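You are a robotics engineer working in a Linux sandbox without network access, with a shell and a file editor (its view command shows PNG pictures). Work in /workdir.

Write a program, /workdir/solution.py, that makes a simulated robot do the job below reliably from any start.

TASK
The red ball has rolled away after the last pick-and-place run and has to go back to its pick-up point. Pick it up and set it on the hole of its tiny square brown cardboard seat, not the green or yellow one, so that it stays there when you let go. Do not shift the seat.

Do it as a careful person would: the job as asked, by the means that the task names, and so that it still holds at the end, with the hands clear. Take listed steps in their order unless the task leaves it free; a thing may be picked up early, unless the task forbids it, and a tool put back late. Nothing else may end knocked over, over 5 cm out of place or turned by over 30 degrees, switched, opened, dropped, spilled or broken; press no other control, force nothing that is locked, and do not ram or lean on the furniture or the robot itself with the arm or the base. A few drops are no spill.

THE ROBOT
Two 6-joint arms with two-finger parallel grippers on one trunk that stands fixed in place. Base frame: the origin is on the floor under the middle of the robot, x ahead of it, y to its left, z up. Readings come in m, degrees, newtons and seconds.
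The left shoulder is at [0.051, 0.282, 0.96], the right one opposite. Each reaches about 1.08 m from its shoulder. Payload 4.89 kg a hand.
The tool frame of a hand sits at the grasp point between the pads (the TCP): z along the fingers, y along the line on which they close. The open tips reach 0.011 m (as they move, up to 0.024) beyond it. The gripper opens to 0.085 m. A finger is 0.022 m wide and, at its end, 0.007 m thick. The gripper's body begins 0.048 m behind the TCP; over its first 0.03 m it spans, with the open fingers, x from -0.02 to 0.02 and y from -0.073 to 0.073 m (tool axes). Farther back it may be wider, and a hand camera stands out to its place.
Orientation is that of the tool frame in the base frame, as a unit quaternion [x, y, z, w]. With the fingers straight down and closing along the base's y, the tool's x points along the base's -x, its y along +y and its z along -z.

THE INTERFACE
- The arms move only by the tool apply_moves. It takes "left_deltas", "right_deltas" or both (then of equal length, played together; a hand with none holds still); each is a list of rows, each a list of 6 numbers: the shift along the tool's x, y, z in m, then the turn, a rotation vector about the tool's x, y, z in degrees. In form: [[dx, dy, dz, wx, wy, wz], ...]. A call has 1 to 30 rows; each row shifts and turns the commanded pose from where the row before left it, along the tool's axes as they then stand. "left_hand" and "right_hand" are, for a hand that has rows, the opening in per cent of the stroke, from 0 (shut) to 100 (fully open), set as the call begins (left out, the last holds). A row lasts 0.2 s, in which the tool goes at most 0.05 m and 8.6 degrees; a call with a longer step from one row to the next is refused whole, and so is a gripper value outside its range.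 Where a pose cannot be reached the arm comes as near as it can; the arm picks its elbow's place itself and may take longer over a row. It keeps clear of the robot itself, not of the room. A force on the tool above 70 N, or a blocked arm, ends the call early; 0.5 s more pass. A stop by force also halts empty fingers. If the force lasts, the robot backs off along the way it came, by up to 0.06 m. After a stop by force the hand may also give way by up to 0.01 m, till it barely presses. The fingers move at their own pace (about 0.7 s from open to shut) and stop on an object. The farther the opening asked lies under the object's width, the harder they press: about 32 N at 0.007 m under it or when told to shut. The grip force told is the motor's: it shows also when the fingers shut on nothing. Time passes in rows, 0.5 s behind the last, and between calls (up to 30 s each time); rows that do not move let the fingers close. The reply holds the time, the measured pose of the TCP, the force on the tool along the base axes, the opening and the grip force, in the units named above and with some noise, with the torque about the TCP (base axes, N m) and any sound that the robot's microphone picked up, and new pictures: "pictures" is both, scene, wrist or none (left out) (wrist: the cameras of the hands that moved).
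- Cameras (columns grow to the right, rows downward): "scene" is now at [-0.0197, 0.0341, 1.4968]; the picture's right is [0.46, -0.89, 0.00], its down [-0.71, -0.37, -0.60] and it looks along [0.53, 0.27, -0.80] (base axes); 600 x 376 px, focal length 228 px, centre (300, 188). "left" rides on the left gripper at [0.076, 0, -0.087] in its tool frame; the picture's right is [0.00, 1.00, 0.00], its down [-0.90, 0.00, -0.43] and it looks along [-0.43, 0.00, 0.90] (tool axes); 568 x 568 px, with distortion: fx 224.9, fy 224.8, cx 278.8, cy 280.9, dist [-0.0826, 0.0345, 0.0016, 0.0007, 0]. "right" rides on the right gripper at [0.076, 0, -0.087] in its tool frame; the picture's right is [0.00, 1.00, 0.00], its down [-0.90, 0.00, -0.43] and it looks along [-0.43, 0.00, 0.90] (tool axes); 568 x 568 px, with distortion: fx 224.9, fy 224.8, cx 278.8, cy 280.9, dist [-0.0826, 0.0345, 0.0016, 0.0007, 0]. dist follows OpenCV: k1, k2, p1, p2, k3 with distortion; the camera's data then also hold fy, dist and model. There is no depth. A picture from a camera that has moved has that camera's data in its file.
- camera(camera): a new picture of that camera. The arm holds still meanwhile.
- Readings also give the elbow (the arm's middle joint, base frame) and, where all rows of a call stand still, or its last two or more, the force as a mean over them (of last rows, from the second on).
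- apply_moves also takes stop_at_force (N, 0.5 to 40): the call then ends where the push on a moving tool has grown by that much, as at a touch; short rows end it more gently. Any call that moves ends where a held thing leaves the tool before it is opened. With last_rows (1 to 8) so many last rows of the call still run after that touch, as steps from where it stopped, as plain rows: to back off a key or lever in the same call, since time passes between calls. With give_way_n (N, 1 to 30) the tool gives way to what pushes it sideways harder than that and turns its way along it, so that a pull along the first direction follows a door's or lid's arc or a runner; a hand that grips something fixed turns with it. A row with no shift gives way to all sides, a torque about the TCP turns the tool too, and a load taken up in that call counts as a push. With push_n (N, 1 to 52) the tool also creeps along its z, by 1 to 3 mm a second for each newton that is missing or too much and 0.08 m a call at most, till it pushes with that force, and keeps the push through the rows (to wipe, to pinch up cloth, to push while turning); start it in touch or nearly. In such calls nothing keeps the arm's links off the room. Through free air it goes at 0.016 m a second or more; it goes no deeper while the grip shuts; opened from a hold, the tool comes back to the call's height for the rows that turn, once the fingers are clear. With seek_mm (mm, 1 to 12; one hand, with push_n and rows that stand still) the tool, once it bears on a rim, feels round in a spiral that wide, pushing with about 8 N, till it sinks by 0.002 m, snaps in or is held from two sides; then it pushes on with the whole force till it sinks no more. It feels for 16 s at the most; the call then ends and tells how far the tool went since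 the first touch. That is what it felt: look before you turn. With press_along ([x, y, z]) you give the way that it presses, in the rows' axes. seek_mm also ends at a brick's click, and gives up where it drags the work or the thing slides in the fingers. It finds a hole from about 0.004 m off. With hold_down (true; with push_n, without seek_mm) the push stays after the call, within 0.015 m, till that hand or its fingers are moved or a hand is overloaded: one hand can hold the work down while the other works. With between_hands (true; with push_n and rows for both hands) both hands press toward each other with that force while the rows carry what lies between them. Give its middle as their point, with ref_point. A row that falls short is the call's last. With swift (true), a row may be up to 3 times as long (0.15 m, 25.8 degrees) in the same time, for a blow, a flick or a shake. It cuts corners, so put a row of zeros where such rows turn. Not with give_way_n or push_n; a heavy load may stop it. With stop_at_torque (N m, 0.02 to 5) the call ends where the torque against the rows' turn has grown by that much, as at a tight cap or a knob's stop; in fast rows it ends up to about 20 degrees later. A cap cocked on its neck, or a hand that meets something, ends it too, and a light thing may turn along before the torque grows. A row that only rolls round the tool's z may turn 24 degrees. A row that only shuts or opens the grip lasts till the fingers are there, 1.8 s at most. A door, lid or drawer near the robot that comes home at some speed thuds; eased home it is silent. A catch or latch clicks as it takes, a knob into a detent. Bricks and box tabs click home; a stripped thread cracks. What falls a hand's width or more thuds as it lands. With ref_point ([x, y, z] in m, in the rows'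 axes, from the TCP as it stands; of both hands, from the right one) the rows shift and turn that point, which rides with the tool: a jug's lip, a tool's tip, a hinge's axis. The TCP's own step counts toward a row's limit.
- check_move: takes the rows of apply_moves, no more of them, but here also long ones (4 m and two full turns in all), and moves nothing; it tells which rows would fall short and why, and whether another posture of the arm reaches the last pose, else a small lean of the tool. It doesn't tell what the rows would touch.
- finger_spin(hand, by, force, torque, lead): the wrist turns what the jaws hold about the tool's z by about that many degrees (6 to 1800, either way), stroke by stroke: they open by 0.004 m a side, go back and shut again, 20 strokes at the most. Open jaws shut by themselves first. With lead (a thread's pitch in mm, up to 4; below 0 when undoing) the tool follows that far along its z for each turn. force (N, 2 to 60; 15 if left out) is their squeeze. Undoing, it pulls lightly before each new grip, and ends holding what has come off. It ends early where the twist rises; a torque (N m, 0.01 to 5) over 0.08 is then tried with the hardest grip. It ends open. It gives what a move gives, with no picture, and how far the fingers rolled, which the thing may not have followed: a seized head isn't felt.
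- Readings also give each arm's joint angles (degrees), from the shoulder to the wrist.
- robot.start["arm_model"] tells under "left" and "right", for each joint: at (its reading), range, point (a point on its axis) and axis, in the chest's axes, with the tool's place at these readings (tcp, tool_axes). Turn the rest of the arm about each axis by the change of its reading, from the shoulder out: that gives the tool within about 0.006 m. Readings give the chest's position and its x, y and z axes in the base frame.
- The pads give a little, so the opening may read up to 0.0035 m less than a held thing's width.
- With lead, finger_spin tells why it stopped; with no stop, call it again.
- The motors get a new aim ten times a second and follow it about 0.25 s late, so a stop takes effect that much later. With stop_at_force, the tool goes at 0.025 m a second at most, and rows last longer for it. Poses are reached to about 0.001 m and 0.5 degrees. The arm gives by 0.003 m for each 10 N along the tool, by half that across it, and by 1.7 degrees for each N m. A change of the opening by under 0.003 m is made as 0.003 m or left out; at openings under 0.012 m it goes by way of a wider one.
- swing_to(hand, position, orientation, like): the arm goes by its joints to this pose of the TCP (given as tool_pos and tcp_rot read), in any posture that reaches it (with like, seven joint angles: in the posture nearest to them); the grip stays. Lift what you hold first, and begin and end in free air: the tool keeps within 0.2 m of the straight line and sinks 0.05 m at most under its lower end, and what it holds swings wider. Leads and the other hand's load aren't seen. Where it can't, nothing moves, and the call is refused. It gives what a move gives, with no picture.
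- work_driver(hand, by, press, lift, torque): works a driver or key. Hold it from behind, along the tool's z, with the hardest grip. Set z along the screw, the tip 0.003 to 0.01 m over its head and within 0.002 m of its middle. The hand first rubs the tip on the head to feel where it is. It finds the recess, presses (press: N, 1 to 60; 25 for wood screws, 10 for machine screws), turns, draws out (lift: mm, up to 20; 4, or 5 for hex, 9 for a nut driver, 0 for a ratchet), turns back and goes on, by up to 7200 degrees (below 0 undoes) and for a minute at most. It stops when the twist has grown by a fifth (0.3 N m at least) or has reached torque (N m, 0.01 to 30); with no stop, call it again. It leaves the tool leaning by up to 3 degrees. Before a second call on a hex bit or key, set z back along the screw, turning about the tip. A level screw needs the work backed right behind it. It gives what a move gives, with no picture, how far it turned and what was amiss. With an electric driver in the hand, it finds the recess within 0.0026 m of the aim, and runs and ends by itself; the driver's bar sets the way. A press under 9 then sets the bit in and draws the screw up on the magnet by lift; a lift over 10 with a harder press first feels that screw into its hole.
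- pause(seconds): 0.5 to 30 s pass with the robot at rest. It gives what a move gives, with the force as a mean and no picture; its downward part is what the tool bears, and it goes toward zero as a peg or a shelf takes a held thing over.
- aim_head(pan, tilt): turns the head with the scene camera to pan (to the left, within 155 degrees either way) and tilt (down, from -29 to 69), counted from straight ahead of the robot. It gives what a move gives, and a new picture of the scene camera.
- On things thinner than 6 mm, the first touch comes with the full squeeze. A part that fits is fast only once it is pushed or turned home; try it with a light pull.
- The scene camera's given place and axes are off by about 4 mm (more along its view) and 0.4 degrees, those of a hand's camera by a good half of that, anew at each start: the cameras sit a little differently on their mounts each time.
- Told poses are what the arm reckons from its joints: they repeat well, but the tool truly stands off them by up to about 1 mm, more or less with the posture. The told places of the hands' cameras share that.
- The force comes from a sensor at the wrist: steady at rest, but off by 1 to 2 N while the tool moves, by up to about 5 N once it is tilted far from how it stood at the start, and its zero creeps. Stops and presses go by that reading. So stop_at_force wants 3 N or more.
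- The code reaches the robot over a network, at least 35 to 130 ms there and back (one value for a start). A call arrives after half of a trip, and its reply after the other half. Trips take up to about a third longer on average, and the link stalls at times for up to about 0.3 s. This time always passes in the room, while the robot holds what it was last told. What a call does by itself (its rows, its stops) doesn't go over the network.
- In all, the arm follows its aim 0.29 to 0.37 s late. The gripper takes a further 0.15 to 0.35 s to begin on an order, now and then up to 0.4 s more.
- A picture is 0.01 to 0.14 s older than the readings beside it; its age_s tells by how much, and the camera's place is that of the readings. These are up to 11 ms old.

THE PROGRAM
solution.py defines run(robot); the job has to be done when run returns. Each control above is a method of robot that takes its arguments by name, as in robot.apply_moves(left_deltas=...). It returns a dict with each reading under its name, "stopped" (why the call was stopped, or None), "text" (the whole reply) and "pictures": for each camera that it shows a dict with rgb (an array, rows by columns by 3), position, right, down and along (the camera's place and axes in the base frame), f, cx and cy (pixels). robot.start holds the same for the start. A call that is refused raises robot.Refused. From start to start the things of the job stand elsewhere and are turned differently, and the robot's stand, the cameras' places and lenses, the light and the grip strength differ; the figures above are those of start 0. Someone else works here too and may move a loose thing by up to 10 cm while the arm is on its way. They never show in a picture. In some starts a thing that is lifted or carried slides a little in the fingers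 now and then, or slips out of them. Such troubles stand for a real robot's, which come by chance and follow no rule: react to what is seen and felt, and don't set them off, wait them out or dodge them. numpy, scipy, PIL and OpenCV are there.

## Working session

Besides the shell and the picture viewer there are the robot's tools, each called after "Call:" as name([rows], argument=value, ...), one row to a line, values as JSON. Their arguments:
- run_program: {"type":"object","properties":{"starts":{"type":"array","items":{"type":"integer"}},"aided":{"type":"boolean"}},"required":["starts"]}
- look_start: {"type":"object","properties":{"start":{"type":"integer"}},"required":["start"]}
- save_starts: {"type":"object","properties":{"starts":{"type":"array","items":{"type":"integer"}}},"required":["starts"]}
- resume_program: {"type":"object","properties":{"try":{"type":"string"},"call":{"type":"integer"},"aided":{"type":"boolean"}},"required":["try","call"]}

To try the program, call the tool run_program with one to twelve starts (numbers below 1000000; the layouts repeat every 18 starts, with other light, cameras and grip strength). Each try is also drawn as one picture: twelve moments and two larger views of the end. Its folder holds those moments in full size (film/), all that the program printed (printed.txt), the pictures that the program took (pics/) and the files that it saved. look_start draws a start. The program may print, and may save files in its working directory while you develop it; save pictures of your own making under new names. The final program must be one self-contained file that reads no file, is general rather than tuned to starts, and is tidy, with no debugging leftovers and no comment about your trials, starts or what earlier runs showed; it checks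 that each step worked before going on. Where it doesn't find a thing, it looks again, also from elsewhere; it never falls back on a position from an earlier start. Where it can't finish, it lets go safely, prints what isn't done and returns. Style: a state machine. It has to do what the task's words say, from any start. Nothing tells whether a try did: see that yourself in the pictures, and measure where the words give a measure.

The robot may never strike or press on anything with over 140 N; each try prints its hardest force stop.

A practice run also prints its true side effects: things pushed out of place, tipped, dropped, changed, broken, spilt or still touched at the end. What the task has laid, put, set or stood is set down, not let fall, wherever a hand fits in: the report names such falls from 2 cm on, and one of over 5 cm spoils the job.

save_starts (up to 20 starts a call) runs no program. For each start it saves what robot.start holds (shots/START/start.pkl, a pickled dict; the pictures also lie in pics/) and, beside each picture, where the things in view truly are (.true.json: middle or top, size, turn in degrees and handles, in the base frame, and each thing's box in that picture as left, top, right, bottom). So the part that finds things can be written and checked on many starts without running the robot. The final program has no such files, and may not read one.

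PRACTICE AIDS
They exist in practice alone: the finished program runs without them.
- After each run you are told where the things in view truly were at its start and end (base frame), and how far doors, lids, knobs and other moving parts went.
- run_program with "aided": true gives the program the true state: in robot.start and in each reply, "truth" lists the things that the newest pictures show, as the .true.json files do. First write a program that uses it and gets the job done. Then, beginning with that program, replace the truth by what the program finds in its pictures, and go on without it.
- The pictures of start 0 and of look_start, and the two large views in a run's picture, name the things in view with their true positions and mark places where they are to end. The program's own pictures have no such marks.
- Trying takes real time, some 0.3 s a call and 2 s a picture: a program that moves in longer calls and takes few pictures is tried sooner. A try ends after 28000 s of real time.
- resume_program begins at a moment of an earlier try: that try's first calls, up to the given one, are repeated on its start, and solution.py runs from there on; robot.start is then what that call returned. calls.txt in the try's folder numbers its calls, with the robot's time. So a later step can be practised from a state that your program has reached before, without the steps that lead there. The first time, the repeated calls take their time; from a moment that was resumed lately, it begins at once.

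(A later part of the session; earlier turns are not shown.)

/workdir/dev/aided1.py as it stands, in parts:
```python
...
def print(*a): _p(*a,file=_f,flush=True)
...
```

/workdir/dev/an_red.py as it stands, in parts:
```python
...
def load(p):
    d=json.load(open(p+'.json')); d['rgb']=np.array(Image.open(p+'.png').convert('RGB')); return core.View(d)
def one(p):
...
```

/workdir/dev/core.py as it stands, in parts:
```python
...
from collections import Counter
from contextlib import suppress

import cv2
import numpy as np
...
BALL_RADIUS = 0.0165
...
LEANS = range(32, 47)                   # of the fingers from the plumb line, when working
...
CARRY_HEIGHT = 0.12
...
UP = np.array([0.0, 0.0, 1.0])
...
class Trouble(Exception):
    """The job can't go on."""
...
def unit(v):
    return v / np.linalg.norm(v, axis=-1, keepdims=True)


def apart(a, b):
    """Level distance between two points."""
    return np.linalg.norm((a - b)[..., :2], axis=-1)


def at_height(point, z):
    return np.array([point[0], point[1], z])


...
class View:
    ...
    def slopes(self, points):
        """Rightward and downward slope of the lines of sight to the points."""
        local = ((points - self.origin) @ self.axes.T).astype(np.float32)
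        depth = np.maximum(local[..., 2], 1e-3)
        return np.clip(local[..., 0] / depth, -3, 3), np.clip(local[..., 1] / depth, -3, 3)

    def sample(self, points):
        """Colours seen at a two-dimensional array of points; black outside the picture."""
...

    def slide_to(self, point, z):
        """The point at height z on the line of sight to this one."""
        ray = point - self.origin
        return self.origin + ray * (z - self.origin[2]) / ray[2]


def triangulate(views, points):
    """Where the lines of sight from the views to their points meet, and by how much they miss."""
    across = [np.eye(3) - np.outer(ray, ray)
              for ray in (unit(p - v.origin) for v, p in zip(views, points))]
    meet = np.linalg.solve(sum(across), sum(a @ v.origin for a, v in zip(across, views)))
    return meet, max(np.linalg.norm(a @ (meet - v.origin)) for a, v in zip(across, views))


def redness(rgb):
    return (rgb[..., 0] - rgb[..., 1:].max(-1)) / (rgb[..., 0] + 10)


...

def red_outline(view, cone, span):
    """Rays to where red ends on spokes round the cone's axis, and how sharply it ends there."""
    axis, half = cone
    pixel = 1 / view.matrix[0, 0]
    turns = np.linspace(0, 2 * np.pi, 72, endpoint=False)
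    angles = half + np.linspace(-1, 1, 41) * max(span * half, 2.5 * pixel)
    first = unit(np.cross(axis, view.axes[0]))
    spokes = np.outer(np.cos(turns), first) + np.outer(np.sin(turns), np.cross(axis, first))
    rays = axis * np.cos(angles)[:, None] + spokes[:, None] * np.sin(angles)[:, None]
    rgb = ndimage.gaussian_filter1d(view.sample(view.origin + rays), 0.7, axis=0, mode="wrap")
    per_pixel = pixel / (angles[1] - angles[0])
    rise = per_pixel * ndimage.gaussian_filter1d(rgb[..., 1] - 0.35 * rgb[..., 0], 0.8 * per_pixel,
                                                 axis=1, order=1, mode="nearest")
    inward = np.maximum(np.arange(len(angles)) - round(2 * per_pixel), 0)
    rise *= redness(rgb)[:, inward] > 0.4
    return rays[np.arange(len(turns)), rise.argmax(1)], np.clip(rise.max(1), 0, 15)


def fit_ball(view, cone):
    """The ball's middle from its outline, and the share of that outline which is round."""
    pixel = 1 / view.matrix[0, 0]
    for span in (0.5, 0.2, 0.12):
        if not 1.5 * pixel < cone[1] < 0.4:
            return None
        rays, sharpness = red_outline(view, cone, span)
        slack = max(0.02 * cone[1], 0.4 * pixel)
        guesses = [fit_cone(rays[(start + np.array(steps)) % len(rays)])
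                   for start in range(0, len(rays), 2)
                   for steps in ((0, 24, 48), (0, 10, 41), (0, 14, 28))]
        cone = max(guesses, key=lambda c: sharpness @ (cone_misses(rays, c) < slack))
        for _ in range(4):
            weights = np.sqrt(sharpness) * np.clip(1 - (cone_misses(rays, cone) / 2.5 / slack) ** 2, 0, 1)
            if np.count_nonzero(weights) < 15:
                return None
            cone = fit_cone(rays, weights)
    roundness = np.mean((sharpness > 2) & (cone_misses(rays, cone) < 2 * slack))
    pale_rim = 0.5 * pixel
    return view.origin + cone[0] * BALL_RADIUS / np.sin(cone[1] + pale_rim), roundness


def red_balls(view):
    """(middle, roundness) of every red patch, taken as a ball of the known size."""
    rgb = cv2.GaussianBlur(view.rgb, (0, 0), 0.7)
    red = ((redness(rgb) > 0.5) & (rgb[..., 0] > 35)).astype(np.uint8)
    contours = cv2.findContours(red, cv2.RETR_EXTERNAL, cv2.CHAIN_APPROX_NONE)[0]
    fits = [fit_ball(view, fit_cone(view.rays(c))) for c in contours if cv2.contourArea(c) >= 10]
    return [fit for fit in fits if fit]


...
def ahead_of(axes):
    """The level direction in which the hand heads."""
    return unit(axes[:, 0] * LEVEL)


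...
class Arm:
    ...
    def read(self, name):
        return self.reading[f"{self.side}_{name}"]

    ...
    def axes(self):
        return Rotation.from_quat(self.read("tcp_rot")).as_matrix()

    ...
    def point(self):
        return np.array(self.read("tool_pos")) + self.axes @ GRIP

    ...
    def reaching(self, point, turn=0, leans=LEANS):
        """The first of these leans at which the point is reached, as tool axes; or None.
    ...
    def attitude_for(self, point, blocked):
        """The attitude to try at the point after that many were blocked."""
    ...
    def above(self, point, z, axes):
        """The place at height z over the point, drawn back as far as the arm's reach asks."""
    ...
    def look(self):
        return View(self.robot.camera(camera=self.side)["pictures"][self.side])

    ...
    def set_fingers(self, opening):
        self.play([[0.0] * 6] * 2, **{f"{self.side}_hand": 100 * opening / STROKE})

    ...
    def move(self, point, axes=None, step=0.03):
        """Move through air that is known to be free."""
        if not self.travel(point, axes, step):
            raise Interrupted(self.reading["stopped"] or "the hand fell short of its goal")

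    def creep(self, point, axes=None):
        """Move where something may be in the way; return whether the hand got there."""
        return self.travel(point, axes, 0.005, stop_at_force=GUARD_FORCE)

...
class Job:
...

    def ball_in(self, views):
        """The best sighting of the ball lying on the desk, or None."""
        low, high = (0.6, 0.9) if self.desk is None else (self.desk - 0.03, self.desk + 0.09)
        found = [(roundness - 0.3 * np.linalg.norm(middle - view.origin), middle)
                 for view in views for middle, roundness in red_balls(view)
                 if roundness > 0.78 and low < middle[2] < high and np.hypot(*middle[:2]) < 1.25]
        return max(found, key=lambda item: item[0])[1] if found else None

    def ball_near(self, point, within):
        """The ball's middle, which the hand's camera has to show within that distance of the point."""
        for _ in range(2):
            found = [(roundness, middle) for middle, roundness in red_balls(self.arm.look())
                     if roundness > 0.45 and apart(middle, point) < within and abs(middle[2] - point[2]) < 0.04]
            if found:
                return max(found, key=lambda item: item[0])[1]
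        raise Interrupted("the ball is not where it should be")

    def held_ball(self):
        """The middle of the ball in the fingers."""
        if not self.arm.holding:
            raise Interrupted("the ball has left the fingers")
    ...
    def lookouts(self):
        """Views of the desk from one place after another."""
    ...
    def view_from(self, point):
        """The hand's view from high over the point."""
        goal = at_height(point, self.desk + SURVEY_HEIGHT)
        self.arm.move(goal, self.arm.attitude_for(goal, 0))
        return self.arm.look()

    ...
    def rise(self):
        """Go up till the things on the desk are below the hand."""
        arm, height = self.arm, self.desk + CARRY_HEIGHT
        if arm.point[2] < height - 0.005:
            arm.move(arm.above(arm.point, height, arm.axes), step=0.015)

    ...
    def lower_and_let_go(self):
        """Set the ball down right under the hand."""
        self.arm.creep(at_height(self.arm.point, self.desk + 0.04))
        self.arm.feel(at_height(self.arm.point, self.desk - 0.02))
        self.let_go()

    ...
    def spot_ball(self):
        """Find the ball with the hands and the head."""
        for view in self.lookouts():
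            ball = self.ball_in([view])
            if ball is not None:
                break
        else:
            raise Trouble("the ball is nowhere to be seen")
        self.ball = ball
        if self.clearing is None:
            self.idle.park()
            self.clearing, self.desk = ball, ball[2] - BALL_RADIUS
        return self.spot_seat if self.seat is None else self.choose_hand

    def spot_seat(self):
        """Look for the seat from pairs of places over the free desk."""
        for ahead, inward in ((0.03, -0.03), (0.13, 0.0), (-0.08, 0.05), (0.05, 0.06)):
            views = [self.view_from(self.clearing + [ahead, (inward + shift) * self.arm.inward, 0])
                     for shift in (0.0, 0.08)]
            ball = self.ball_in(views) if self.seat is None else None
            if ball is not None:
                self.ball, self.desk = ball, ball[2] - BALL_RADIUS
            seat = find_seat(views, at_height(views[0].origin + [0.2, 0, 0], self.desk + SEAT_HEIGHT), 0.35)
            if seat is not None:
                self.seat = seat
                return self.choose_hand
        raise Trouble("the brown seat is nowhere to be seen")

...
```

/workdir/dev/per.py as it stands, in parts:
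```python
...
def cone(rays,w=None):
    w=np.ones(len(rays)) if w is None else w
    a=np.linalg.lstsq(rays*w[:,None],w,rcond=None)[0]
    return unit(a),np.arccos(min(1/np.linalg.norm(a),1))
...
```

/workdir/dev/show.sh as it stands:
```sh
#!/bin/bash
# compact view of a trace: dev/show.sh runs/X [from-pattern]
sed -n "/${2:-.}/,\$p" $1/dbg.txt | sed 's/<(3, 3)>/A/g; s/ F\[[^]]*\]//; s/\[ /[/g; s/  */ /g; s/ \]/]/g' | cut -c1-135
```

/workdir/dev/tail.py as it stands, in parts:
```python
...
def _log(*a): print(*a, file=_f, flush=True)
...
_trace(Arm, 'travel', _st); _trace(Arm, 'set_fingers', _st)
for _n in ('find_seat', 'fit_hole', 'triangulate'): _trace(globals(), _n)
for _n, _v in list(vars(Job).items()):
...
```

View /tmp/v.png

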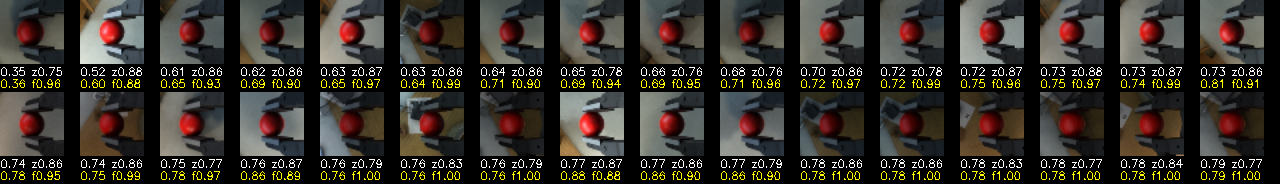

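```bash
cd /workdir && cat > /tmp/c.py <<'E'
exec(open('/tmp/b.py').read().split("def sheet")[0])
sys.path.insert(0,'dev'); from an_red import load
n=[x for x in c if x['d']<=0.16 and (x['r']>0.45 or x['s']>0.25)]
ims=[]
for x in n[:8]:
    print(x['p'],x['m'].round(4),round(x['r'],2))
    v=load(x['p'][:-4]); ax=core.unit(x['m']-v.origin); half=np.arcsin(core.BALL_RADIUS/x['d'])
    rays,sh=core.red_outline(v,(ax,half),0.2)
    def px(P):
        a,b=v.slopes(P); return np.c_[v.matrix[0,2]+v.matrix[0,0]*a*(1-.0826*(a*a+b*b)),v.matrix[1,2]+v.matrix[1,1]*b*(1-.0826*(a*a+b*b))]
    c0=px(x['m'][None])[0].astype(int); S=4
    im=cv2.resize(v.rgb[c0[1]-40:c0[1]+40,c0[0]-40:c0[0]+40].astype(np.uint8),None,fx=S,fy=S,interpolation=cv2.INTER_CUBIC)
    for q,s in zip(px(v.origin+rays),sh):
        q=(q-c0+40.5)*S; cv2.circle(im,(int(q[0]),int(q[1])),2,(0,255,0) if s>2 else (0,128,255),-1)
    cv2.circle(im,(162,162),int(np.tan(half)*v.matrix[0,0]*S),(255,255,255),1)
    ims.append(im)
cv2.imwrite('/tmp/v.png',np.vstack([np.hstack(ims[:4]),np.hstack(ims[4:])])[...,::-1])
E
python /tmp/c.py
```

```text
runs/004_start2/pics/022_left.png [0.6673 0.0489 0.7529] 0.36
runs/008_start201/pics/026_right.png [ 0.714  -0.1515  0.8806] 0.6
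runs/004_start9/pics/026_right.png [ 0.4956 -0.1739  0.8634] 0.65
runs/004_start2/pics/027_left.png [0.6482 0.0489 0.8634] 0.69
runs/003_start3/pics/026_right.png [ 0.6978 -0.1514  0.8671] 0.65
runs/003_start0/pics/029_left.png [0.8792 0.0559 0.8646] 0.64
runs/004_start2/pics/027_left.png [0.6482 0.0489 0.8634] 0.71
runs/003_start0/pics/024_left.png [ 0.571  -0.0095  0.7804] 0.69
```

View /tmp/v.png

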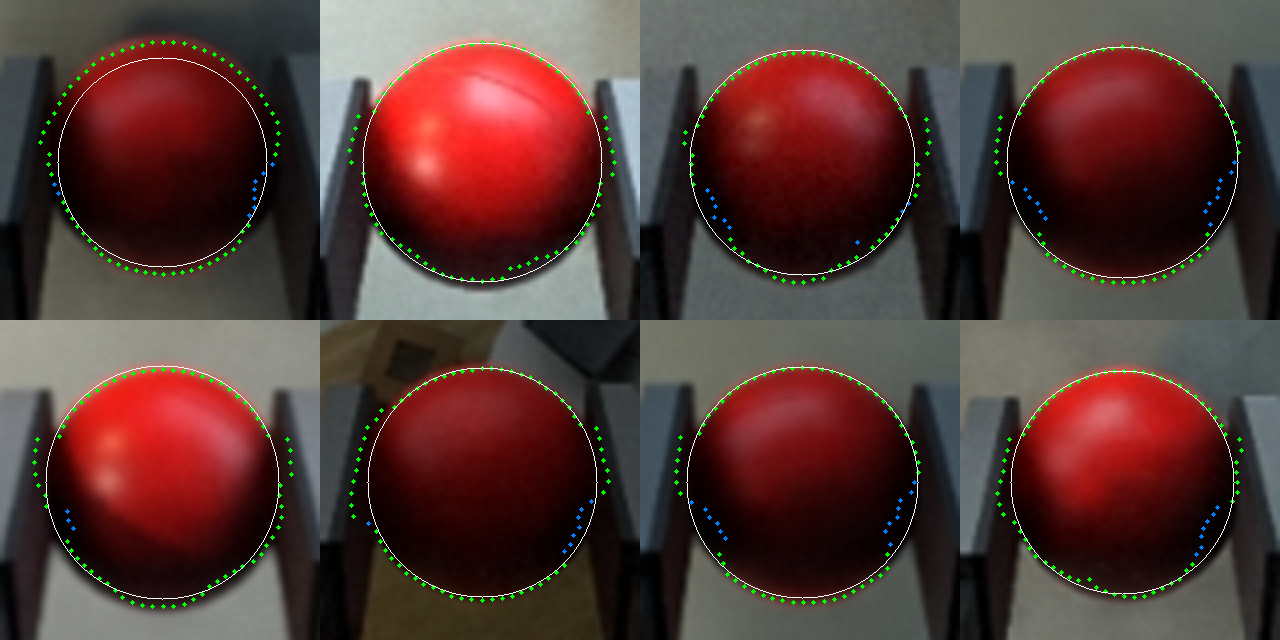

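```bash
cd /workdir && cp dev/core.py dev/core_v2.py && python - <<'E'
s=open('dev/core.py').read()
def rep(a,b):
    global s
    assert s.count(a)==1,(s.count(a),a)
    s=s.replace(a,b)
rep('''
    def slide_to(self, point, z):
        """The point at height z on the line of sight to this one."""
        ray = point - self.origin
        return self.origin + ray * (z - self.origin[2]) / ray[2]
''','')
rep('''def red_outline(view, cone, span):
    """Rays to where red ends on spokes round the cone's axis, and how sharply it ends there."""
    axis, half = cone
    pixel = 1 / view.matrix[0, 0]
    turns = np.linspace(0, 2 * np.pi, 72, endpoint=False)
    angles = half + np.linspace(-1, 1, 41) * max(span * half, 2.5 * pixel)
    first = unit(np.cross(axis, view.axes[0]))
    spokes = np.outer(np.cos(turns), first) + np.outer(np.sin(turns), np.cross(axis, first))
    rays = axis * np.cos(angles)[:, None] + spokes[:, None] * np.sin(angles)[:, None]
''','''def spoke_rays(axis, angles):
    """Rays at these angles from the axis, on 72 spokes round it."""
    turns = np.linspace(0, 2 * np.pi, 72, endpoint=False)
    first = unit(np.cross(axis, np.eye(3)[np.abs(axis).argmin()]))
    spokes = np.outer(np.cos(turns), first) + np.outer(np.sin(turns), np.cross(axis, first))
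    return axis * np.cos(angles)[:, None] + spokes[:, None] * np.sin(angles)[:, None]


def red_outline(view, cone, span):
    """Rays to where red ends on spokes round the cone's axis, and how sharply it ends there."""
    axis, half = cone
    pixel = 1 / view.matrix[0, 0]
    angles = half + np.linspace(-1, 1, 41) * max(span * half, 2.5 * pixel)
    rays = spoke_rays(axis, angles)
''')
rep("rays[np.arange(len(turns)), rise.argmax(1)]","rays[np.arange(len(rays)), rise.argmax(1)]")
rep('''    """The ball's middle from its outline, and the share of that outline which is round."""''',
    '''    """The ball's middle from its outline, and its likeness: how round and how evenly red it is."""''')
rep("for span in (0.5, 0.2, 0.12):","for span in (0.5, 0.4, 0.2, 0.12):")
rep('''    pale_rim = 0.5 * pixel
    return view.origin + cone[0] * BALL_RADIUS / np.sin(cone[1] + pale_rim), roundness
''','''    inside = view.sample(view.origin + spoke_rays(cone[0], cone[1] * np.sqrt(np.linspace(0.05, 0.5, 6))))
    pale_rim = 0.5 * pixel
    middle = view.origin + cone[0] * BALL_RADIUS / np.sin(cone[1] + pale_rim)
    return middle, roundness * np.mean(redness(inside) > 0.55)
''')
rep('"""(middle, roundness) of every','"""(middle, likeness) of every')
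rep('''    def ball_in(self, views):
        """The best sighting of the ball lying on the desk, or None."""
        low, high = (0.6, 0.9) if self.desk is None else (self.desk - 0.03, self.desk + 0.09)
        found = [(roundness - 0.3 * np.linalg.norm(middle - view.origin), middle)
                 for view in views for middle, roundness in red_balls(view)
                 if roundness > 0.78 and low < middle[2] < high and np.hypot(*middle[:2]) < 1.25]
        return max(found, key=lambda item: item[0])[1] if found else None
''','''    def ball_in(self, views):
        """The ball's middle from the first of the views that show it; or None.

        The distance comes from the ball's size, so other red things seem to lie where
        nothing bears them out: neither the desk's height nor a view from elsewhere.
        """
        sightings = []
        for view in views:
            for middle, likeness in sorted(red_balls(view), key=lambda fit: -fit[1]):
                if likeness < 0.7:
                    break
                if self.desk is not None and -0.015 < middle[2] - self.desk < 0.07:
                    return middle
                for other_view, other in sightings:
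                    meet, miss = triangulate([view, other_view], [middle, other])
                    if miss < 0.015 and max(np.linalg.norm(meet - p) for p in (middle, other)) < 0.08:
                        return meet
                sightings.append((view, middle))
        return None
''')
open('dev/core.py','w').write(s)
E
echo
```

```text
(no output)
```

```bash
cd /workdir && python - <<'E'
s=open('dev/core.py').read()
def rep(a,b):
    global s
    assert s.count(a)==1,(s.count(a),a)
    s=s.replace(a,b)
i=s.index('    def ball_in(self, views):'); j=s.index('    def ball_near(')
s=s[:i]+s[j:]
rep('''    """(middle, likeness) of every red patch, taken as a ball of the known size."""''',
    '''    """Middles of the red patches that are so like the ball, the best first. Their size gives the distance."""''')
rep("def red_balls(view):","def red_balls(view, likeness=0.7):")
rep('''    return [fit for fit in fits if fit]
''','''    return [middle for middle, score in sorted(filter(None, fits), key=lambda fit: -fit[1]) if score > likeness]


def ball_by_two_views(views):
    """The first red ball whose place and size two of the views agree on; or None."""
    earlier = []
    for view in views:
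        sightings = [(view, middle) for middle in red_balls(view)]
        for pair in product(sightings, earlier):
            (one, _), (other, _) = pair
            if np.linalg.norm(one.origin - other.origin) > 0.2:
                meet, miss = triangulate(*zip(*pair))
                size_errors = [np.linalg.norm(meet - p) / np.linalg.norm(meet - v.origin) for v, p in pair]
                if miss < 0.015 and max(size_errors) < 0.12:
                    return meet
        earlier += sightings
    return None


def ball_on_desk(views, desk):
    """The first red ball in the views whose size fits a desk of that height; or None."""
    return next((middle for view in views for middle in red_balls(view) if -0.015 < middle[2] - desk < 0.07), None)
''')
rep("from contextlib import suppress\n","from contextlib import suppress\nfrom itertools import product\n")
rep('''            found = [(roundness, middle) for middle, roundness in red_balls(self.arm.look())
                     if roundness > 0.45 and apart(middle, point) < within and abs(middle[2] - point[2]) < 0.04]
            if found:
                return max(found, key=lambda item: item[0])[1]
''','''            for middle in red_balls(self.arm.look(), likeness=0.4):
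                if apart(middle, point) < within and abs(middle[2] - point[2]) < 0.04:
                    return middle
''')
rep('''        for view in self.lookouts():
            ball = self.ball_in([view])
            if ball is not None:
                break
        else:
            raise Trouble("the ball is nowhere to be seen")
''','''        views = self.lookouts()
        ball = ball_by_two_views(views) if self.desk is None else ball_on_desk(views, self.desk)
        if ball is None:
            raise Trouble("the ball is nowhere to be seen")
''')
rep("ball = self.ball_in(views) if self.seat is None else None","ball = ball_on_desk(views, self.desk) if self.seat is None else None")
open('dev/core.py','w').write(s)
t=open('dev/tail.py').read()
t=t.replace("('find_seat', 'fit_hole', 'triangulate')","('find_seat', 'fit_hole', 'triangulate', 'ball_by_two_views', 'ball_on_desk')")
open('dev/tail.py','w').write(t)
E
cat > /tmp/d.py <<'E'
import sys,json,glob,pickle; sys.path.insert(0,'dev')
import numpy as np, core
from an_red import load
# first sighting from the three start pictures of every saved start and run
for d in sorted(glob.glob('shots/*'),key=lambda s:int(s.split('/')[1])):
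    T=[t for n in ('scene','left','right') for t in json.load(open(f'{d}/pics/000_{n}.true.json'))['things'] if t['name']=='red ball']
    b=core.ball_by_two_views(load(f'{d}/pics/000_{n}') for n in ('right','left','scene'))
    print(d, None if b is None else ((b-T[0]['centre'])*1000).round(), end=' | ')
print()
out=[]
for d in sorted(glob.glob('runs/*')):
    try: b=core.ball_by_two_views(load(f'{d}/pics/000_{n}') for n in ('right','left','scene'))
    except Exception as e: continue
    out.append(f"{d.split('start')[1]}:{None if b is None else round(b[2],3)}")
print(' '.join(out))
v=load('runs/004_start2/pics/022_left'); print(core.red_balls(v,0.2))
# all pairs of pictures of run 209
ps=sorted(glob.glob('runs/011_start209/pics/*.png'))[3:]
print(core.ball_by_two_views(load(p[:-4]) for p in ps))
E
python /tmp/d.py
```

```text
shots/0 [2. 1. 2.] | shots/1 [ 2. -4. -1.] | shots/2 [-3.  3.  3.] | shots/3 [0. 1. 1.] | shots/4 [ 1. -2. -3.] | shots/5 [-5.  5.  3.] | shots/6 [-2.  1.  1.] | shots/7 [-1. -1. -1.] | shots/8 [-1. -1.  0.] | shots/9 [-1.  3. -2.] | shots/10 [ 2.  0. -1.] | shots/11 [-2.  1.  5.] | shots/12 [ 1. -0.  0.] | shots/13 [-2. -1. -1.] | shots/14 [-1. -0. -1.] | shots/15 [-2. -3.  5.] | shots/16 [-1. -0. -4.] | shots/17 [-6.  5.  8.] | 
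0:0.768 3:0.767 0:0.768 3:0.767 1:0.765 13:0.765 2:0.769 4:0.763 5:0.769 6:0.767 8:0.766 9:0.764 0:0.768 2:0.769 3:0.767 20:0.764 23:0.767 25:0.771 28:0.768 29:0.763 30:0.778 32:0.769 33:0.766 34:0.772 35:0.767 100:0.769 101:0.771 102:0.764 103:0.77 104:0.773 105:0.766 106:0.768 107:0.767 108:0.769 109:0.768 110:0.764 111:0.769 200:0.771 201:0.765 202:0.762 203:0.76 103:0.77 110:0.764 103:0.77 204:0.768 205:0.769 206:0.765 207:0.768 208:0.764 209:0.773
[array([0.66855368, 0.04826852, 0.76402537]), array([0.66856029, 0.04828174, 0.76400887])]
[ 0.53020279 -0.00179295  0.76908383]
```

```bash
cd /workdir && python - <<'E'
import json
L=[]
for i in range(18):
    T={t['name']:t for n in ('scene','left','right') for t in json.load(open(f'shots/{i}/pics/000_{n}.true.json'))['things']}
    L.append((T['red ball']['centre'][:2],T['brown ball seat']['top'][:2])); print(i,L[-1],[round(a-b,3) for a,b in zip(*L[-1])])
open('dev/sab.py','w').write('''

# ---- development saboteur (not part of the final program)
_LAYOUTS = %r
_run = run
def _once(name, before):
    fn = getattr(Job, name); done = []
    def w(self, *a, **k):
        if not done:
            done.append(1); _log('SABOTAGE at', name)
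            r = before(self)
            if r is not None: return r
        return fn(self, *a, **k)
    w.__name__ = name
    setattr(Job, name, w)
def _drop(share, height=None):
    def f(job):
        a = job.arm; z = job.desk + (height or CARRY_HEIGHT)
        a.move(a.above(a.point, z, a.axes), step=0.015)
        ax = a.attitude_for(job.place, 0); short = job.seat - 0.06 * ahead_of(ax)
        if share: a.move(at_height(a.point + share * (short - a.point), z), ax, step=0.02)
        a.set_fingers(0.05); a.set_fingers(0)
    _once('carry', f)
def _plant(dx, dy, turn=0, leans=LEANS):
    def f(job):
        a = job.arm; job.rise(); p = job.place + [dx, dy, 0]
        ax = a.reaching(p, turn, leans)
        a.move(a.above(p, job.desk + CARRY_HEIGHT, ax), ax, step=0.02); a.creep(at_height(p, job.desk + 0.06)); job.lower_and_let_go(); job.rise()
        job.view_from(job.clearing); _log('PLANTED', p)
        return job.regroup
    _once('carry', f)
def _shift(what, at, d):
    _once(at, lambda job: setattr(job, what, getattr(job, what) + d))
def _blind(at):
    _once(at, lambda job: globals().__setitem__('find_seat', lambda *a: None))
def _putback():
    _once('release', lambda job: (job.arm.move(job.arm.point + 0.01 * UP), job.put_back)[1])
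def _blocked(what, n):
    _once('spot_seat', lambda job: job.blocked.__setitem__(what, n))
def run(robot):
    ball = [t['centre'][:2] for t in robot.start['truth'] if t['name'] == 'red ball'][0]
    layout = int(np.argmin([np.hypot(*(np.array(l[0]) - ball)) for l in _LAYOUTS]))
    _log('LAYOUT', layout, SCENARIO.get(layout)); exec(SCENARIO.get(layout, ''))
    _run(robot)
''' % L)
E
cat > dev/mk.sh <<'E'
#!/bin/bash
# dev/mk.sh "{layout: 'scenario'}"
cd /workdir; cat dev/core.py dev/tail.py dev/sab.py > solution.py; echo "SCENARIO = $1" >> solution.py
E
chmod +x dev/mk.sh; dev/mk.sh "{11:'_drop(0,0.04)', 6:'_drop(0.75)', 8:'_shift(\"seat\",\"carry\",[-0.03,0.09,0]); _shift(\"ball\",\"approach_ball\",[-0.06,0.08,0])', 10:'_putback()'}"
```

```text
0 ([0.577, -0.007], [0.916, 0.056]) [-0.339, -0.063]
1 ([0.591, -0.004], [0.916, -0.044]) [-0.325, 0.04]
2 ([0.669, 0.049], [1.016, 0.056]) [-0.347, -0.007]
3 ([0.717, -0.152], [1.066, -0.094]) [-0.349, -0.058]
4 ([0.584, -0.05], [0.966, 0.006]) [-0.382, -0.056]
5 ([0.476, 0.045], [0.866, 0.006]) [-0.39, 0.039]
6 ([0.49, -0.028], [0.866, 0.006]) [-0.376, -0.034]
7 ([0.667, 0.044], [1.016, 0.056]) [-0.349, -0.012]
8 ([0.531, 0.039], [0.916, 0.106]) [-0.385, -0.067]
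9 ([0.513, -0.174], [0.866, -0.094]) [-0.353, -0.08]
10 ([0.565, -0.131], [0.966, -0.044]) [-0.401, -0.087]
11 ([0.527, -0.002], [0.916, 0.006]) [-0.389, -0.008]
12 ([0.526, 0.066], [0.916, 0.106]) [-0.39, -0.04]
13 ([0.561, -0.021], [0.966, -0.044]) [-0.405, 0.023]
14 ([0.619, -0.1], [0.966, -0.044]) [-0.347, -0.056]
15 ([0.523, -0.062], [0.916, 0.006]) [-0.393, -0.068]
16 ([0.565, 0.037], [0.966, 0.056]) [-0.401, -0.019]
17 ([0.564, 0.028], [0.966, 0.056]) [-0.402, -0.028]
```

Call:
run_program(starts=[209,204,206,208], aided=true)

```text
start 209: the program ran to its end; ended at 103 s after 63 calls; force stops 0; side effects: none; picture: runs/012_start209/film.png
truly, at the start (base frame, m): red ball middle [0.527, -0.002, 0.766], turned -20.0 degrees; brown ball seat top [0.916, 0.006, 0.757], turned -48.0 degrees; lamp shade middle [0.626, 0.396, 1.127], turned to -0.0 degrees (shut 0.0, open -35.0); right mouse button middle [0.732, -0.241, 0.774], slid to -0.0 (shut 0.0, open 0.001); mouse wheel middle [0.736, -0.228, 0.773], turned to 0.0 degrees (shut 0.0, open 360.0); left mouse button middle [0.736, -0.215, 0.774], slid to -0.0 (shut 0.0, open 0.001); computer mouse middle [0.71, -0.225, 0.766], turned -98.0 degrees; white power cable middle [0.76, 0.279, 0.753]; cardboard chute middle [0.655, -0.056, 0.792], turned -90.0 degrees; duct tape roll middle [0.782, -0.044, 0.777], turned -90.0 degrees; marker pen middle [0.76, 0.45, 0.759], turned -20.0 degrees; monitor power button middle [1.015, -0.16, 0.834], slid to -0.0 (shut 0.0, open 0.002); beige computer lid middle [0.976, -0.135, 0.781], turned -112.0 degrees; green mini computer middle [0.976, -0.135, 0.763], turned -112.0 degrees; three-pin coupler middle [0.864, 0.21, 0.751], turned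 -50.0 degrees; lamp arm middle [0.793, 0.491, 1.189], turned to -0.0 degrees (shut 0.0, open 30.0)
truly, at the end (base frame, m): red ball middle [0.916, 0.006, 0.773], turned -37.0 degrees; brown ball seat top [0.916, 0.006, 0.757], turned -48.0 degrees; duct tape roll middle [0.782, -0.044, 0.777], turned -90.0 degrees; cardboard chute middle [0.655, -0.056, 0.792], turned -90.0 degrees; cardboard sheet middle [0.783, 0.023, 0.751], turned -92.0 degrees; binder clip jaw middle [0.905, -0.046, 0.761], turned to -0.0 degrees (shut 0.0, open 28.0); white card middle [0.897, -0.043, 0.753], turned -144.0 degrees; binder clip middle [0.904, -0.046, 0.76], turned -70.0 degrees; lamp shade middle [0.626, 0.396, 1.127], turned to -0.0 degrees (shut 0.0, open -35.0); brown ball seat middle [0.916, 0.006, 0.755], turned -48.0 degrees; upper clip handle middle [0.933, -0.036, 0.759], turned to -0.0 degrees (shut 0.0, open 145.0); lower clip handle middle [0.933, -0.036, 0.754], turned to 0.0 degrees (shut 0.0, open 176.0); monitor screen middle [1.039, -0.006, 0.95], turned to -0.0 degrees (shut 0.0, open 16.0); left mouse button middle [0.736, -0.215, 0.774], slid to -0.0 (shut 0.0, open 0.001); computer mouse middle [0.71, -0.225, 0.766], turned -98.0 degrees; right mouse button middle [0.732, -0.241, 0.774], slid to -0.0 (shut 0.0, open 0.001)
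truly, parts that move: lamp shade turns from 0 (shut) to -35 (open) degrees: -0 at the start, -0 to -0 on the way, -0 at the end; right mouse button slides from 0 (shut) to 1 (open) mm: -0 at the start, -0 to -0 on the way, -0 at the end; mouse wheel turns from 0 (shut) to 360 (open) degrees: 0 at the start, 0 to 0 on the way, 0 at the end; left mouse button slides from 0 (shut) to 1 (open) mm: -0 at the start, -0 to -0 on the way, -0 at the end; monitor power button slides from 0 (shut) to 2 (open) mm: -0 at the start, -0 to -0 on the way, -0 at the end; lamp arm turns from 0 (shut) to 30 (open) degrees: -0 at the start, -0 to -0 on the way, -0 at the end; binder clip jaw turns from 0 (shut) to 28 (open) degrees: -0 at the start, -0 to -0 on the way, -0 at the end; upper clip handle turns from 0 (shut) to 145 (open) degrees: 0 at the start, 0 to 0 on the way, -0 at the end
carry broke off: stopped in row 3 (right hand): the held thing left the tool; the commanded pose is now the measured one
Done: the red ball rests on the hole of its seat.

start 204: the program ran to its end; ended at 73 s after 45 calls; force stops 0; side effects: ball red was dropped, not set down; picture: runs/012_start204/film.png
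truly, at the start (base frame, m): red ball middle [0.49, -0.028, 0.766], turned -101.0 degrees; brown ball seat top [0.866, 0.006, 0.757], turned -48.0 degrees; lamp shade middle [0.576, 0.396, 1.127], turned to -0.0 degrees (shut 0.0, open -35.0); right mouse button middle [0.682, -0.241, 0.774], slid to -0.0 (shut 0.0, open 0.001); white power cable middle [0.71, 0.279, 0.753]; mouse wheel middle [0.686, -0.228, 0.773], turned to 0.0 degrees (shut 0.0, open 360.0); computer mouse middle [0.66, -0.225, 0.766], turned -98.0 degrees; left mouse button middle [0.686, -0.215, 0.774], slid to -0.0 (shut 0.0, open 0.001); cardboard chute middle [0.605, -0.056, 0.792], turned -90.0 degrees; marker pen middle [0.71, 0.45, 0.759], turned -20.0 degrees; three-pin coupler middle [0.814, 0.21, 0.751], turned -50.0 degrees; cardboard sheet middle [0.733, 0.023, 0.751], turned -92.0 degrees; three-pin plug middle [0.822, 0.201, 0.751], turned 40.0 degrees; white power plug middle [0.834, 0.214, 0.763], turned -125.0 degrees; duct tape roll middle [0.732, -0.044, 0.777], turned -90.0 degrees; cross screwdriver middle [0.565, 0.57, 0.765], turned -87.0 degrees
truly, at the end (base frame, m): red ball middle [0.731, -0.029, 0.769], turned -115.0 degrees; brown ball seat top [0.866, 0.006, 0.757], turned -48.0 degrees; lamp shade middle [0.576, 0.396, 1.127], turned to -0.0 degrees (shut 0.0, open -35.0); cardboard chute middle [0.605, -0.056, 0.792], turned -90.0 degrees; computer mouse middle [0.66, -0.225, 0.766], turned -98.0 degrees; duct tape roll middle [0.732, -0.044, 0.777], turned -90.0 degrees; left mouse button middle [0.686, -0.215, 0.774], slid to -0.0 (shut 0.0, open 0.001); mouse wheel middle [0.686, -0.228, 0.773], turned to 0.0 degrees (shut 0.0, open 360.0); right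 mouse button middle [0.682, -0.241, 0.774], slid to -0.0 (shut 0.0, open 0.001); cardboard sheet middle [0.733, 0.023, 0.751], turned -92.0 degrees; lamp arm middle [0.743, 0.491, 1.189], turned to -0.0 degrees (shut 0.0, open 30.0); cross screwdriver middle [0.565, 0.57, 0.765], turned -87.0 degrees
truly, parts that move: lamp shade turns from 0 (shut) to -35 (open) degrees: -0 at the start, -0 to -0 on the way, -0 at the end; right mouse button slides from 0 (shut) to 1 (open) mm: -0 at the start, -0 to -0 on the way, -0 at the end; mouse wheel turns from 0 (shut) to 360 (open) degrees: 0 at the start, 0 to 0 on the way, 0 at the end; left mouse button slides from 0 (shut) to 1 (open) mm: -0 at the start, -0 to -0 on the way, -0 at the end; lamp arm turns from 0 (shut) to 30 (open) degrees: -0 at the start, -0 to -0 on the way, -0 at the end; binder clip jaw turns from 0 (shut) to 28 (open) degrees: -0 at the start, -0 to -0 on the way, -0 at the end; upper clip handle turns from 0 (shut) to 145 (open) degrees: 0 at the start, 0 to 0 on the way, 0 at the end; monitor screen turns from 0 (shut) to 16 (open) degrees: -0 at the start, -0 to -0 on the way, -0 at the end
carry broke off: the ball has left the fingers
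Not done: the red ball is not on its seat; the ball is nowhere to be seen.

start 206: the program ran to its end; ended at 103 s after 57 calls; force stops 0; side effects: none; picture: runs/012_start206/film.png
truly, at the start (base frame, m): red ball middle [0.531, 0.039, 0.766], turned 29.0 degrees; brown ball seat top [0.916, 0.106, 0.757], turned -48.0 degrees; lamp shade middle [0.626, 0.496, 1.127], turned to -0.0 degrees (shut 0.0, open -35.0); white power cable middle [0.76, 0.379, 0.753]; right mouse button middle [0.732, -0.141, 0.774], slid to -0.0 (shut 0.0, open 0.001); computer mouse middle [0.71, -0.125, 0.766], turned -98.0 degrees; mouse wheel middle [0.736, -0.128, 0.773], turned to 0.0 degrees (shut 0.0, open 360.0); left mouse button middle [0.736, -0.115, 0.774], slid to -0.0 (shut 0.0, open 0.001); marker pen middle [0.76, 0.55, 0.759], turned -20.0 degrees; three-pin coupler middle [0.864, 0.31, 0.751], turned -50.0 degrees; cardboard chute middle [0.655, 0.044, 0.792], turned -90.0 degrees; white power plug middle [0.884, 0.314, 0.763], turned -125.0 degrees; three-pin plug middle [0.872, 0.301, 0.751], turned 40.0 degrees; cardboard sheet middle [0.783, 0.123, 0.751], turned -92.0 degrees; lamp arm middle [0.793, 0.591, 1.189], turned to -0.0 degrees (shut 0.0, open 30.0); cross screwdriver middle [0.615, 0.67, 0.765], turned -87.0 degrees
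truly, at the end (base frame, m): red ball middle [0.916, 0.106, 0.773], turned 16.0 degrees; brown ball seat top [0.916, 0.106, 0.757], turned -48.0 degrees; duct tape roll middle [0.782, 0.056, 0.777], turned -90.0 degrees; cardboard chute middle [0.655, 0.044, 0.792], turned -90.0 degrees; cardboard sheet middle [0.783, 0.123, 0.751], turned -92.0 degrees; binder clip jaw middle [0.905, 0.054, 0.761], turned to -0.0 degrees (shut 0.0, open 28.0); binder clip middle [0.904, 0.054, 0.76], turned -70.0 degrees; white card middle [0.897, 0.057, 0.753], turned -144.0 degrees; brown ball seat middle [0.916, 0.106, 0.755], turned -48.0 degrees; upper clip handle middle [0.933, 0.064, 0.759], turned to -0.0 degrees (shut 0.0, open 145.0); left mouse button middle [0.736, -0.115, 0.774], slid to -0.0 (shut 0.0, open 0.001); lower clip handle middle [0.933, 0.064, 0.754], turned to 0.0 degrees (shut 0.0, open 176.0); monitor screen middle [1.04, 0.094, 0.95], turned to -0.0 degrees (shut 0.0, open 16.0); mouse wheel middle [0.736, -0.128, 0.773], turned to 0.0 degrees (shut 0.0, open 360.0); computer mouse middle [0.71, -0.125, 0.766], turned -98.0 degrees; right mouse button middle [0.732, -0.141, 0.774], slid to -0.0 (shut 0.0, open 0.001)
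truly, parts that move: lamp shade turns from 0 (shut) to -35 (open) degrees: -0 at the start, -0 to -0 on the way, -0 at the end; right mouse button slides from 0 (shut) to 1 (open) mm: -0 at the start, -0 to -0 on the way, -0 at the end; mouse wheel turns from 0 (shut) to 360 (open) degrees: 0 at the start, 0 to 0 on the way, 0 at the end; left mouse button slides from 0 (shut) to 1 (open) mm: -0 at the start, -0 to -0 on the way, -0 at the end; lamp arm turns from 0 (shut) to 30 (open) degrees: -0 at the start, -0 to -0 on the way, -0 at the end; binder clip jaw turns from 0 (shut) to 28 (open) degrees: -0 at the start, -0 to -0 on the way, -0 at the end; upper clip handle turns from 0 (shut) to 145 (open) degrees: 0 at the start, 0 to 0 on the way, -0 at the end; lower clip handle turns from 0 (shut) to 176 (open) degrees: 0 at the start, 0 to 0 on the way, 0 at the end
approach_ball broke off: the ball is not where it should be
Done: the red ball rests on the hole of its seat.

start 208: the program ran to its end; ended at 142 s after 75 calls; force stops 0; side effects: none; picture: runs/012_start208/film.png
truly, at the start (base frame, m): red ball middle [0.565, -0.131, 0.766], turned -166.0 degrees; brown ball seat top [0.966, -0.044, 0.757], turned -48.0 degrees; lamp shade middle [0.676, 0.346, 1.127], turned to -0.0 degrees (shut 0.0, open -35.0); right mouse button middle [0.782, -0.291, 0.774], slid to -0.0 (shut 0.0, open 0.001); computer mouse middle [0.76, -0.275, 0.766], turned -98.0 degrees; mouse wheel middle [0.786, -0.278, 0.773], turned to 0.0 degrees (shut 0.0, open 360.0); left mouse button middle [0.786, -0.265, 0.774], slid to -0.0 (shut 0.0, open 0.001); white power cable middle [0.81, 0.229, 0.753]; cardboard chute middle [0.705, -0.106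, 0.792], turned -90.0 degrees; cardboard sheet middle [0.833, -0.027, 0.751], turned -92.0 degrees; lamp arm middle [0.843, 0.441, 1.189], turned to -0.0 degrees (shut 0.0, open 30.0); duct tape roll middle [0.832, -0.094, 0.777], turned -90.0 degrees; marker pen middle [0.81, 0.4, 0.759], turned -20.0 degrees; three-pin plug middle [0.922, 0.152, 0.751], turned 40.0 degrees; white power plug middle [0.934, 0.164, 0.763], turned -125.0 degrees
truly, at the end (base frame, m): red ball middle [0.966, -0.044, 0.773], turned -174.0 degrees; brown ball seat top [0.966, -0.044, 0.757], turned -48.0 degrees; duct tape roll middle [0.832, -0.094, 0.777], turned -90.0 degrees; cardboard chute middle [0.705, -0.106, 0.792], turned -90.0 degrees; cardboard sheet middle [0.833, -0.027, 0.751], turned -92.0 degrees; binder clip jaw middle [0.955, -0.096, 0.761], turned to -0.0 degrees (shut 0.0, open 28.0); binder clip middle [0.954, -0.096, 0.76], turned -70.0 degrees; white card middle [0.947, -0.093, 0.753], turned -144.0 degrees; brown ball seat middle [0.966, -0.044, 0.755], turned -48.0 degrees; upper clip handle middle [0.983, -0.085, 0.759], turned to -0.0 degrees (shut 0.0, open 145.0); left mouse button middle [0.786, -0.265, 0.774], slid to -0.0 (shut 0.0, open 0.001); lower clip handle middle [0.983, -0.085, 0.754], turned to 0.1 degrees (shut 0.0, open 176.0); mouse wheel middle [0.786, -0.278, 0.773], turned to 0.0 degrees (shut 0.0, open 360.0); monitor screen middle [1.089, -0.056, 0.95], turned to -0.0 degrees (shut 0.0, open 16.0); computer mouse middle [0.76, -0.275, 0.766], turned -98.0 degrees; right mouse button middle [0.782, -0.291, 0.774], slid to -0.0 (shut 0.0, open 0.001)
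truly, parts that move: lamp shade turns from 0 (shut) to -35 (open) degrees: -0 at the start, -0 to -0 on the way, -0 at the end; right mouse button slides from 0 (shut) to 1 (open) mm: -0 at the start, -0 to -0 on the way, -0 at the end; mouse wheel turns from 0 (shut) to 360 (open) degrees: 0 at the start, 0 to 0 on the way, 0 at the end; left mouse button slides from 0 (shut) to 1 (open) mm: -0 at the start, -0 to -0 on the way, -0 at the end; lamp arm turns from 0 (shut) to 30 (open) degrees: -0 at the start, -0 to -0 on the way, -0 at the end; binder clip jaw turns from 0 (shut) to 28 (open) degrees: -0 at the start, -0 to -0 on the way, -0 at the end; upper clip handle turns from 0 (shut) to 145 (open) degrees: 0 at the start, 0 to 0 on the way, -0 at the end; lower clip handle turns from 0 (shut) to 176 (open) degrees: 0 at the start, 0 to 0.1 on the way, 0.1 at the end
Done: the red ball rests on the hole of its seat.
```

```bash
cd /workdir && dev/show.sh runs/012_start206 SABOT | grep -v travel | cut -c1-100; echo; dev/show.sh runs/012_start208 SABOT | head -32| cut -c1-110; dev/mk.sh "{11:'_plant(-0.315,-0.062)', 6:'_plant(-0.20,0.03)', 7:'_blind(\"spot_seat\")', 2:'_blind(\"carry\")'}"
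```

```text
SABOTAGE at approach_ball
 set_fingers 0.0560 -> None r at [0.5612 0.091 0.9485] j162.3 w0.056 t16.1 
 regroup -> spot_ball 
 ball_on_desk 0.7538 -> [0.5292 0.042 0.7653] 
 spot_ball -> choose_hand 
 choose_hand -> approach_ball 
 set_fingers 0.0560 -> None r at [0.4728 0.1179 0.8743] j161.2 w0.0563 t27.1 
 ball_near [0.5292 0.042 0.7653] 0.2000 -> [0.5315 0.0384 0.7675] 
 approach_ball -> grasp 
 ball_near [0.5315 0.0384 0.7675] 0.0060 -> [0.5314 0.0379 0.7672] 
 ball_near [0.5314 0.0379 0.7672] 0.0060 -> [0.5315 0.0379 0.7666] 
 ball_near [0.5315 0.0379 0.7666] 0.0050 -> [0.5312 0.0379 0.766] 
 set_fingers 0 -> None r at [0.5313 0.0386 0.7673] j160.5 w0.0329 t47.3 
 grasp -> carry 
SABOTAGE at carry
 ball_near [0.5313 0.0377 0.8736] 0.0300 -> [0.5311 0.0376 0.8742] 
 carry -> aim 
 find_seat [0.8849 0.1944 0.7598] 0.0400 -> None 
 aim -> spot_seat 
 find_seat [0.7708 0.0184 0.7598] 0.3500 -> [0.9143 0.104 0.7598] 
 spot_seat -> choose_hand 
 choose_hand -> carry 
 ball_near [0.5617 0.0918 0.9541] 0.0300 -> [0.5619 0.0913 0.9534] 
 carry -> aim 
 find_seat [0.9143 0.104 0.7598] 0.0400 -> [0.9158 0.104 0.7598] 
 fit_hole [0.9158 0.104 0.7598] -> [0.917 0.1044 0.7598] 
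 find_seat [0.9143 0.104 0.7598] 0.0400 -> [0.915 0.1033 0.7598] 
 fit_hole [0.915 0.1033 0.7598] -> [0.9166 0.1045 0.7598] 
 triangulate ([0.917 0.1044 0.7598],[0.9166 0.1045 0.7598]) -> ([0.9164 0.1042 0.7619],0.0001) 
 aim -> set_down 
 ball_near [0.9156 0.1047 0.7979] 0.0300 -> [0.9155 0.1042 0.7992] 
 ball_near [0.9165 0.1044 0.7846] 0.0300 -> [0.9163 0.1041 0.7855] 
 ball_near [0.9164 0.1043 0.774] 0.0300 -> [0.9161 0.1043 0.7744] 
 set_down -> release 
 set_fingers 0.0440 -> None r at [0.9164 0.1043 0.774] j166.8 w0.0441 t93.5 
 let_go -> None 
 release -> verify 
 ball_near [0.9164 0.1042 0.7777] 0.0030 -> [0.9159 0.1043 0.774] 
 ball_near [0.9164 0.1042 0.7777] 0.0040 -> [0.9163 0.1047 0.774] 
 find_seat [0.9164 0.1042 0.7619] 0.1100 -> None 
 ball_near [0.9164 0.1042 0.7777] 0.0150 -> [0.9171 0.1049 0.777] 
 verify -> None 

SABOTAGE at release
 travel [0.9668 -0.0439 0.7831] None 0.0300 -> True r at [0.9666 -0.0442 0.7829] j166.4 w0.0328 t62.7 
 travel [0.9666 -0.0442 0.8675] None 0.0150 -> True r at [0.9672 -0.0443 0.8674] j166.4 w0.0328 t64.7 
 travel [0.5677 -0.1316 0.8675] A 0.0200 -> True r at [0.5678 -0.1314 0.8674] j158.1 w0.0328 t69.8 
 travel [0.5678 -0.1314 0.7875] None 0.0050 -> True r at [0.5679 -0.1317 0.7876] j158.1 w0.0328 t73.8 
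 travel [0.5679 -0.1317 0.7275] None 0.0008 -> False r at [0.568 -0.1316 0.7668] j158.1 w0.0328 t80.5 STOP 
 set_fingers 0.0440 -> None r at [0.5679 -0.1316 0.7667] j158.1 w0.0443 t82.1 
 travel [0.5679 -0.1316 0.8017] None 0.0070 -> True r at [0.5675 -0.1317 0.8016] j158.1 w0.0443 t84.1 
 let_go -> None 
 lower_and_let_go -> None 
 put_back -> regroup 
 travel [0.5675 -0.1317 0.8675] None 0.0150 -> True r at [0.5676 -0.1317 0.8673] j158.1 w0.0443 t85.9 
 regroup -> spot_ball 
 ball_on_desk 0.7475 -> [0.5698 -0.1328 0.7623] 
 spot_ball -> choose_hand 
 choose_hand -> approach_ball 
 set_fingers 0.0560 -> None r at [0.5677 -0.1316 0.8673] j158.1 w0.0565 t90.3 
 travel [0.5698 -0.1328 0.8675] A 0.0050 -> True r at [0.5696 -0.1327 0.8681] j158.6 w0.0565 t91.3 
 ball_near [0.5698 -0.1328 0.7623] 0.2000 -> [0.5695 -0.1327 0.7627] 
 approach_ball -> grasp 
 travel [0.5695 -0.1327 0.8077] A 0.0050 -> True r at [0.5701 -0.1326 0.807] j158.5 w0.0565 t94.9 
 ball_near [0.5695 -0.1327 0.7627] 0.0060 -> [0.5693 -0.1331 0.7622] 
 travel [0.5693 -0.1331 0.7742] A 0.0050 -> True r at [0.569 -0.1334 0.7748] j157.9 w0.0565 t97.4 
 ball_near [0.5693 -0.1331 0.7622] 0.0060 -> [0.5691 -0.1329 0.7622] 
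 travel [0.5691 -0.1329 0.7322] A 0.0008 -> False r at [0.5691 -0.1335 0.759] j157.9 w0.0565 t102.8 STOP 
 travel [0.5691 -0.1329 0.7666] A 0.0040 -> True r at [0.569 -0.1328 0.7664] j158.6 w0.0565 t104.0 
 ball_near [0.5691 -0.1329 0.7622] 0.0050 -> [0.5693 -0.133 0.7617] 
 set_fingers 0 -> None r at [0.5691 -0.1328 0.7666] j158.6 w0.0328 t106.0 
 grasp -> carry 
 travel [0.5691 -0.1328 0.8675] None 0.0150 -> True r at [0.5686 -0.1328 0.8674] j158.6 w0.0328 t108.2 
 ball_near [0.5686 -0.1328 0.8674] 0.0300 -> [0.5702 -0.1341 0.8644] 
 travel [0.8978 -0.0836 0.8675] A 0.0200 -> True r at [0.8982 -0.0837 0.8671] j164.9 w0.0328 t112.7 
```

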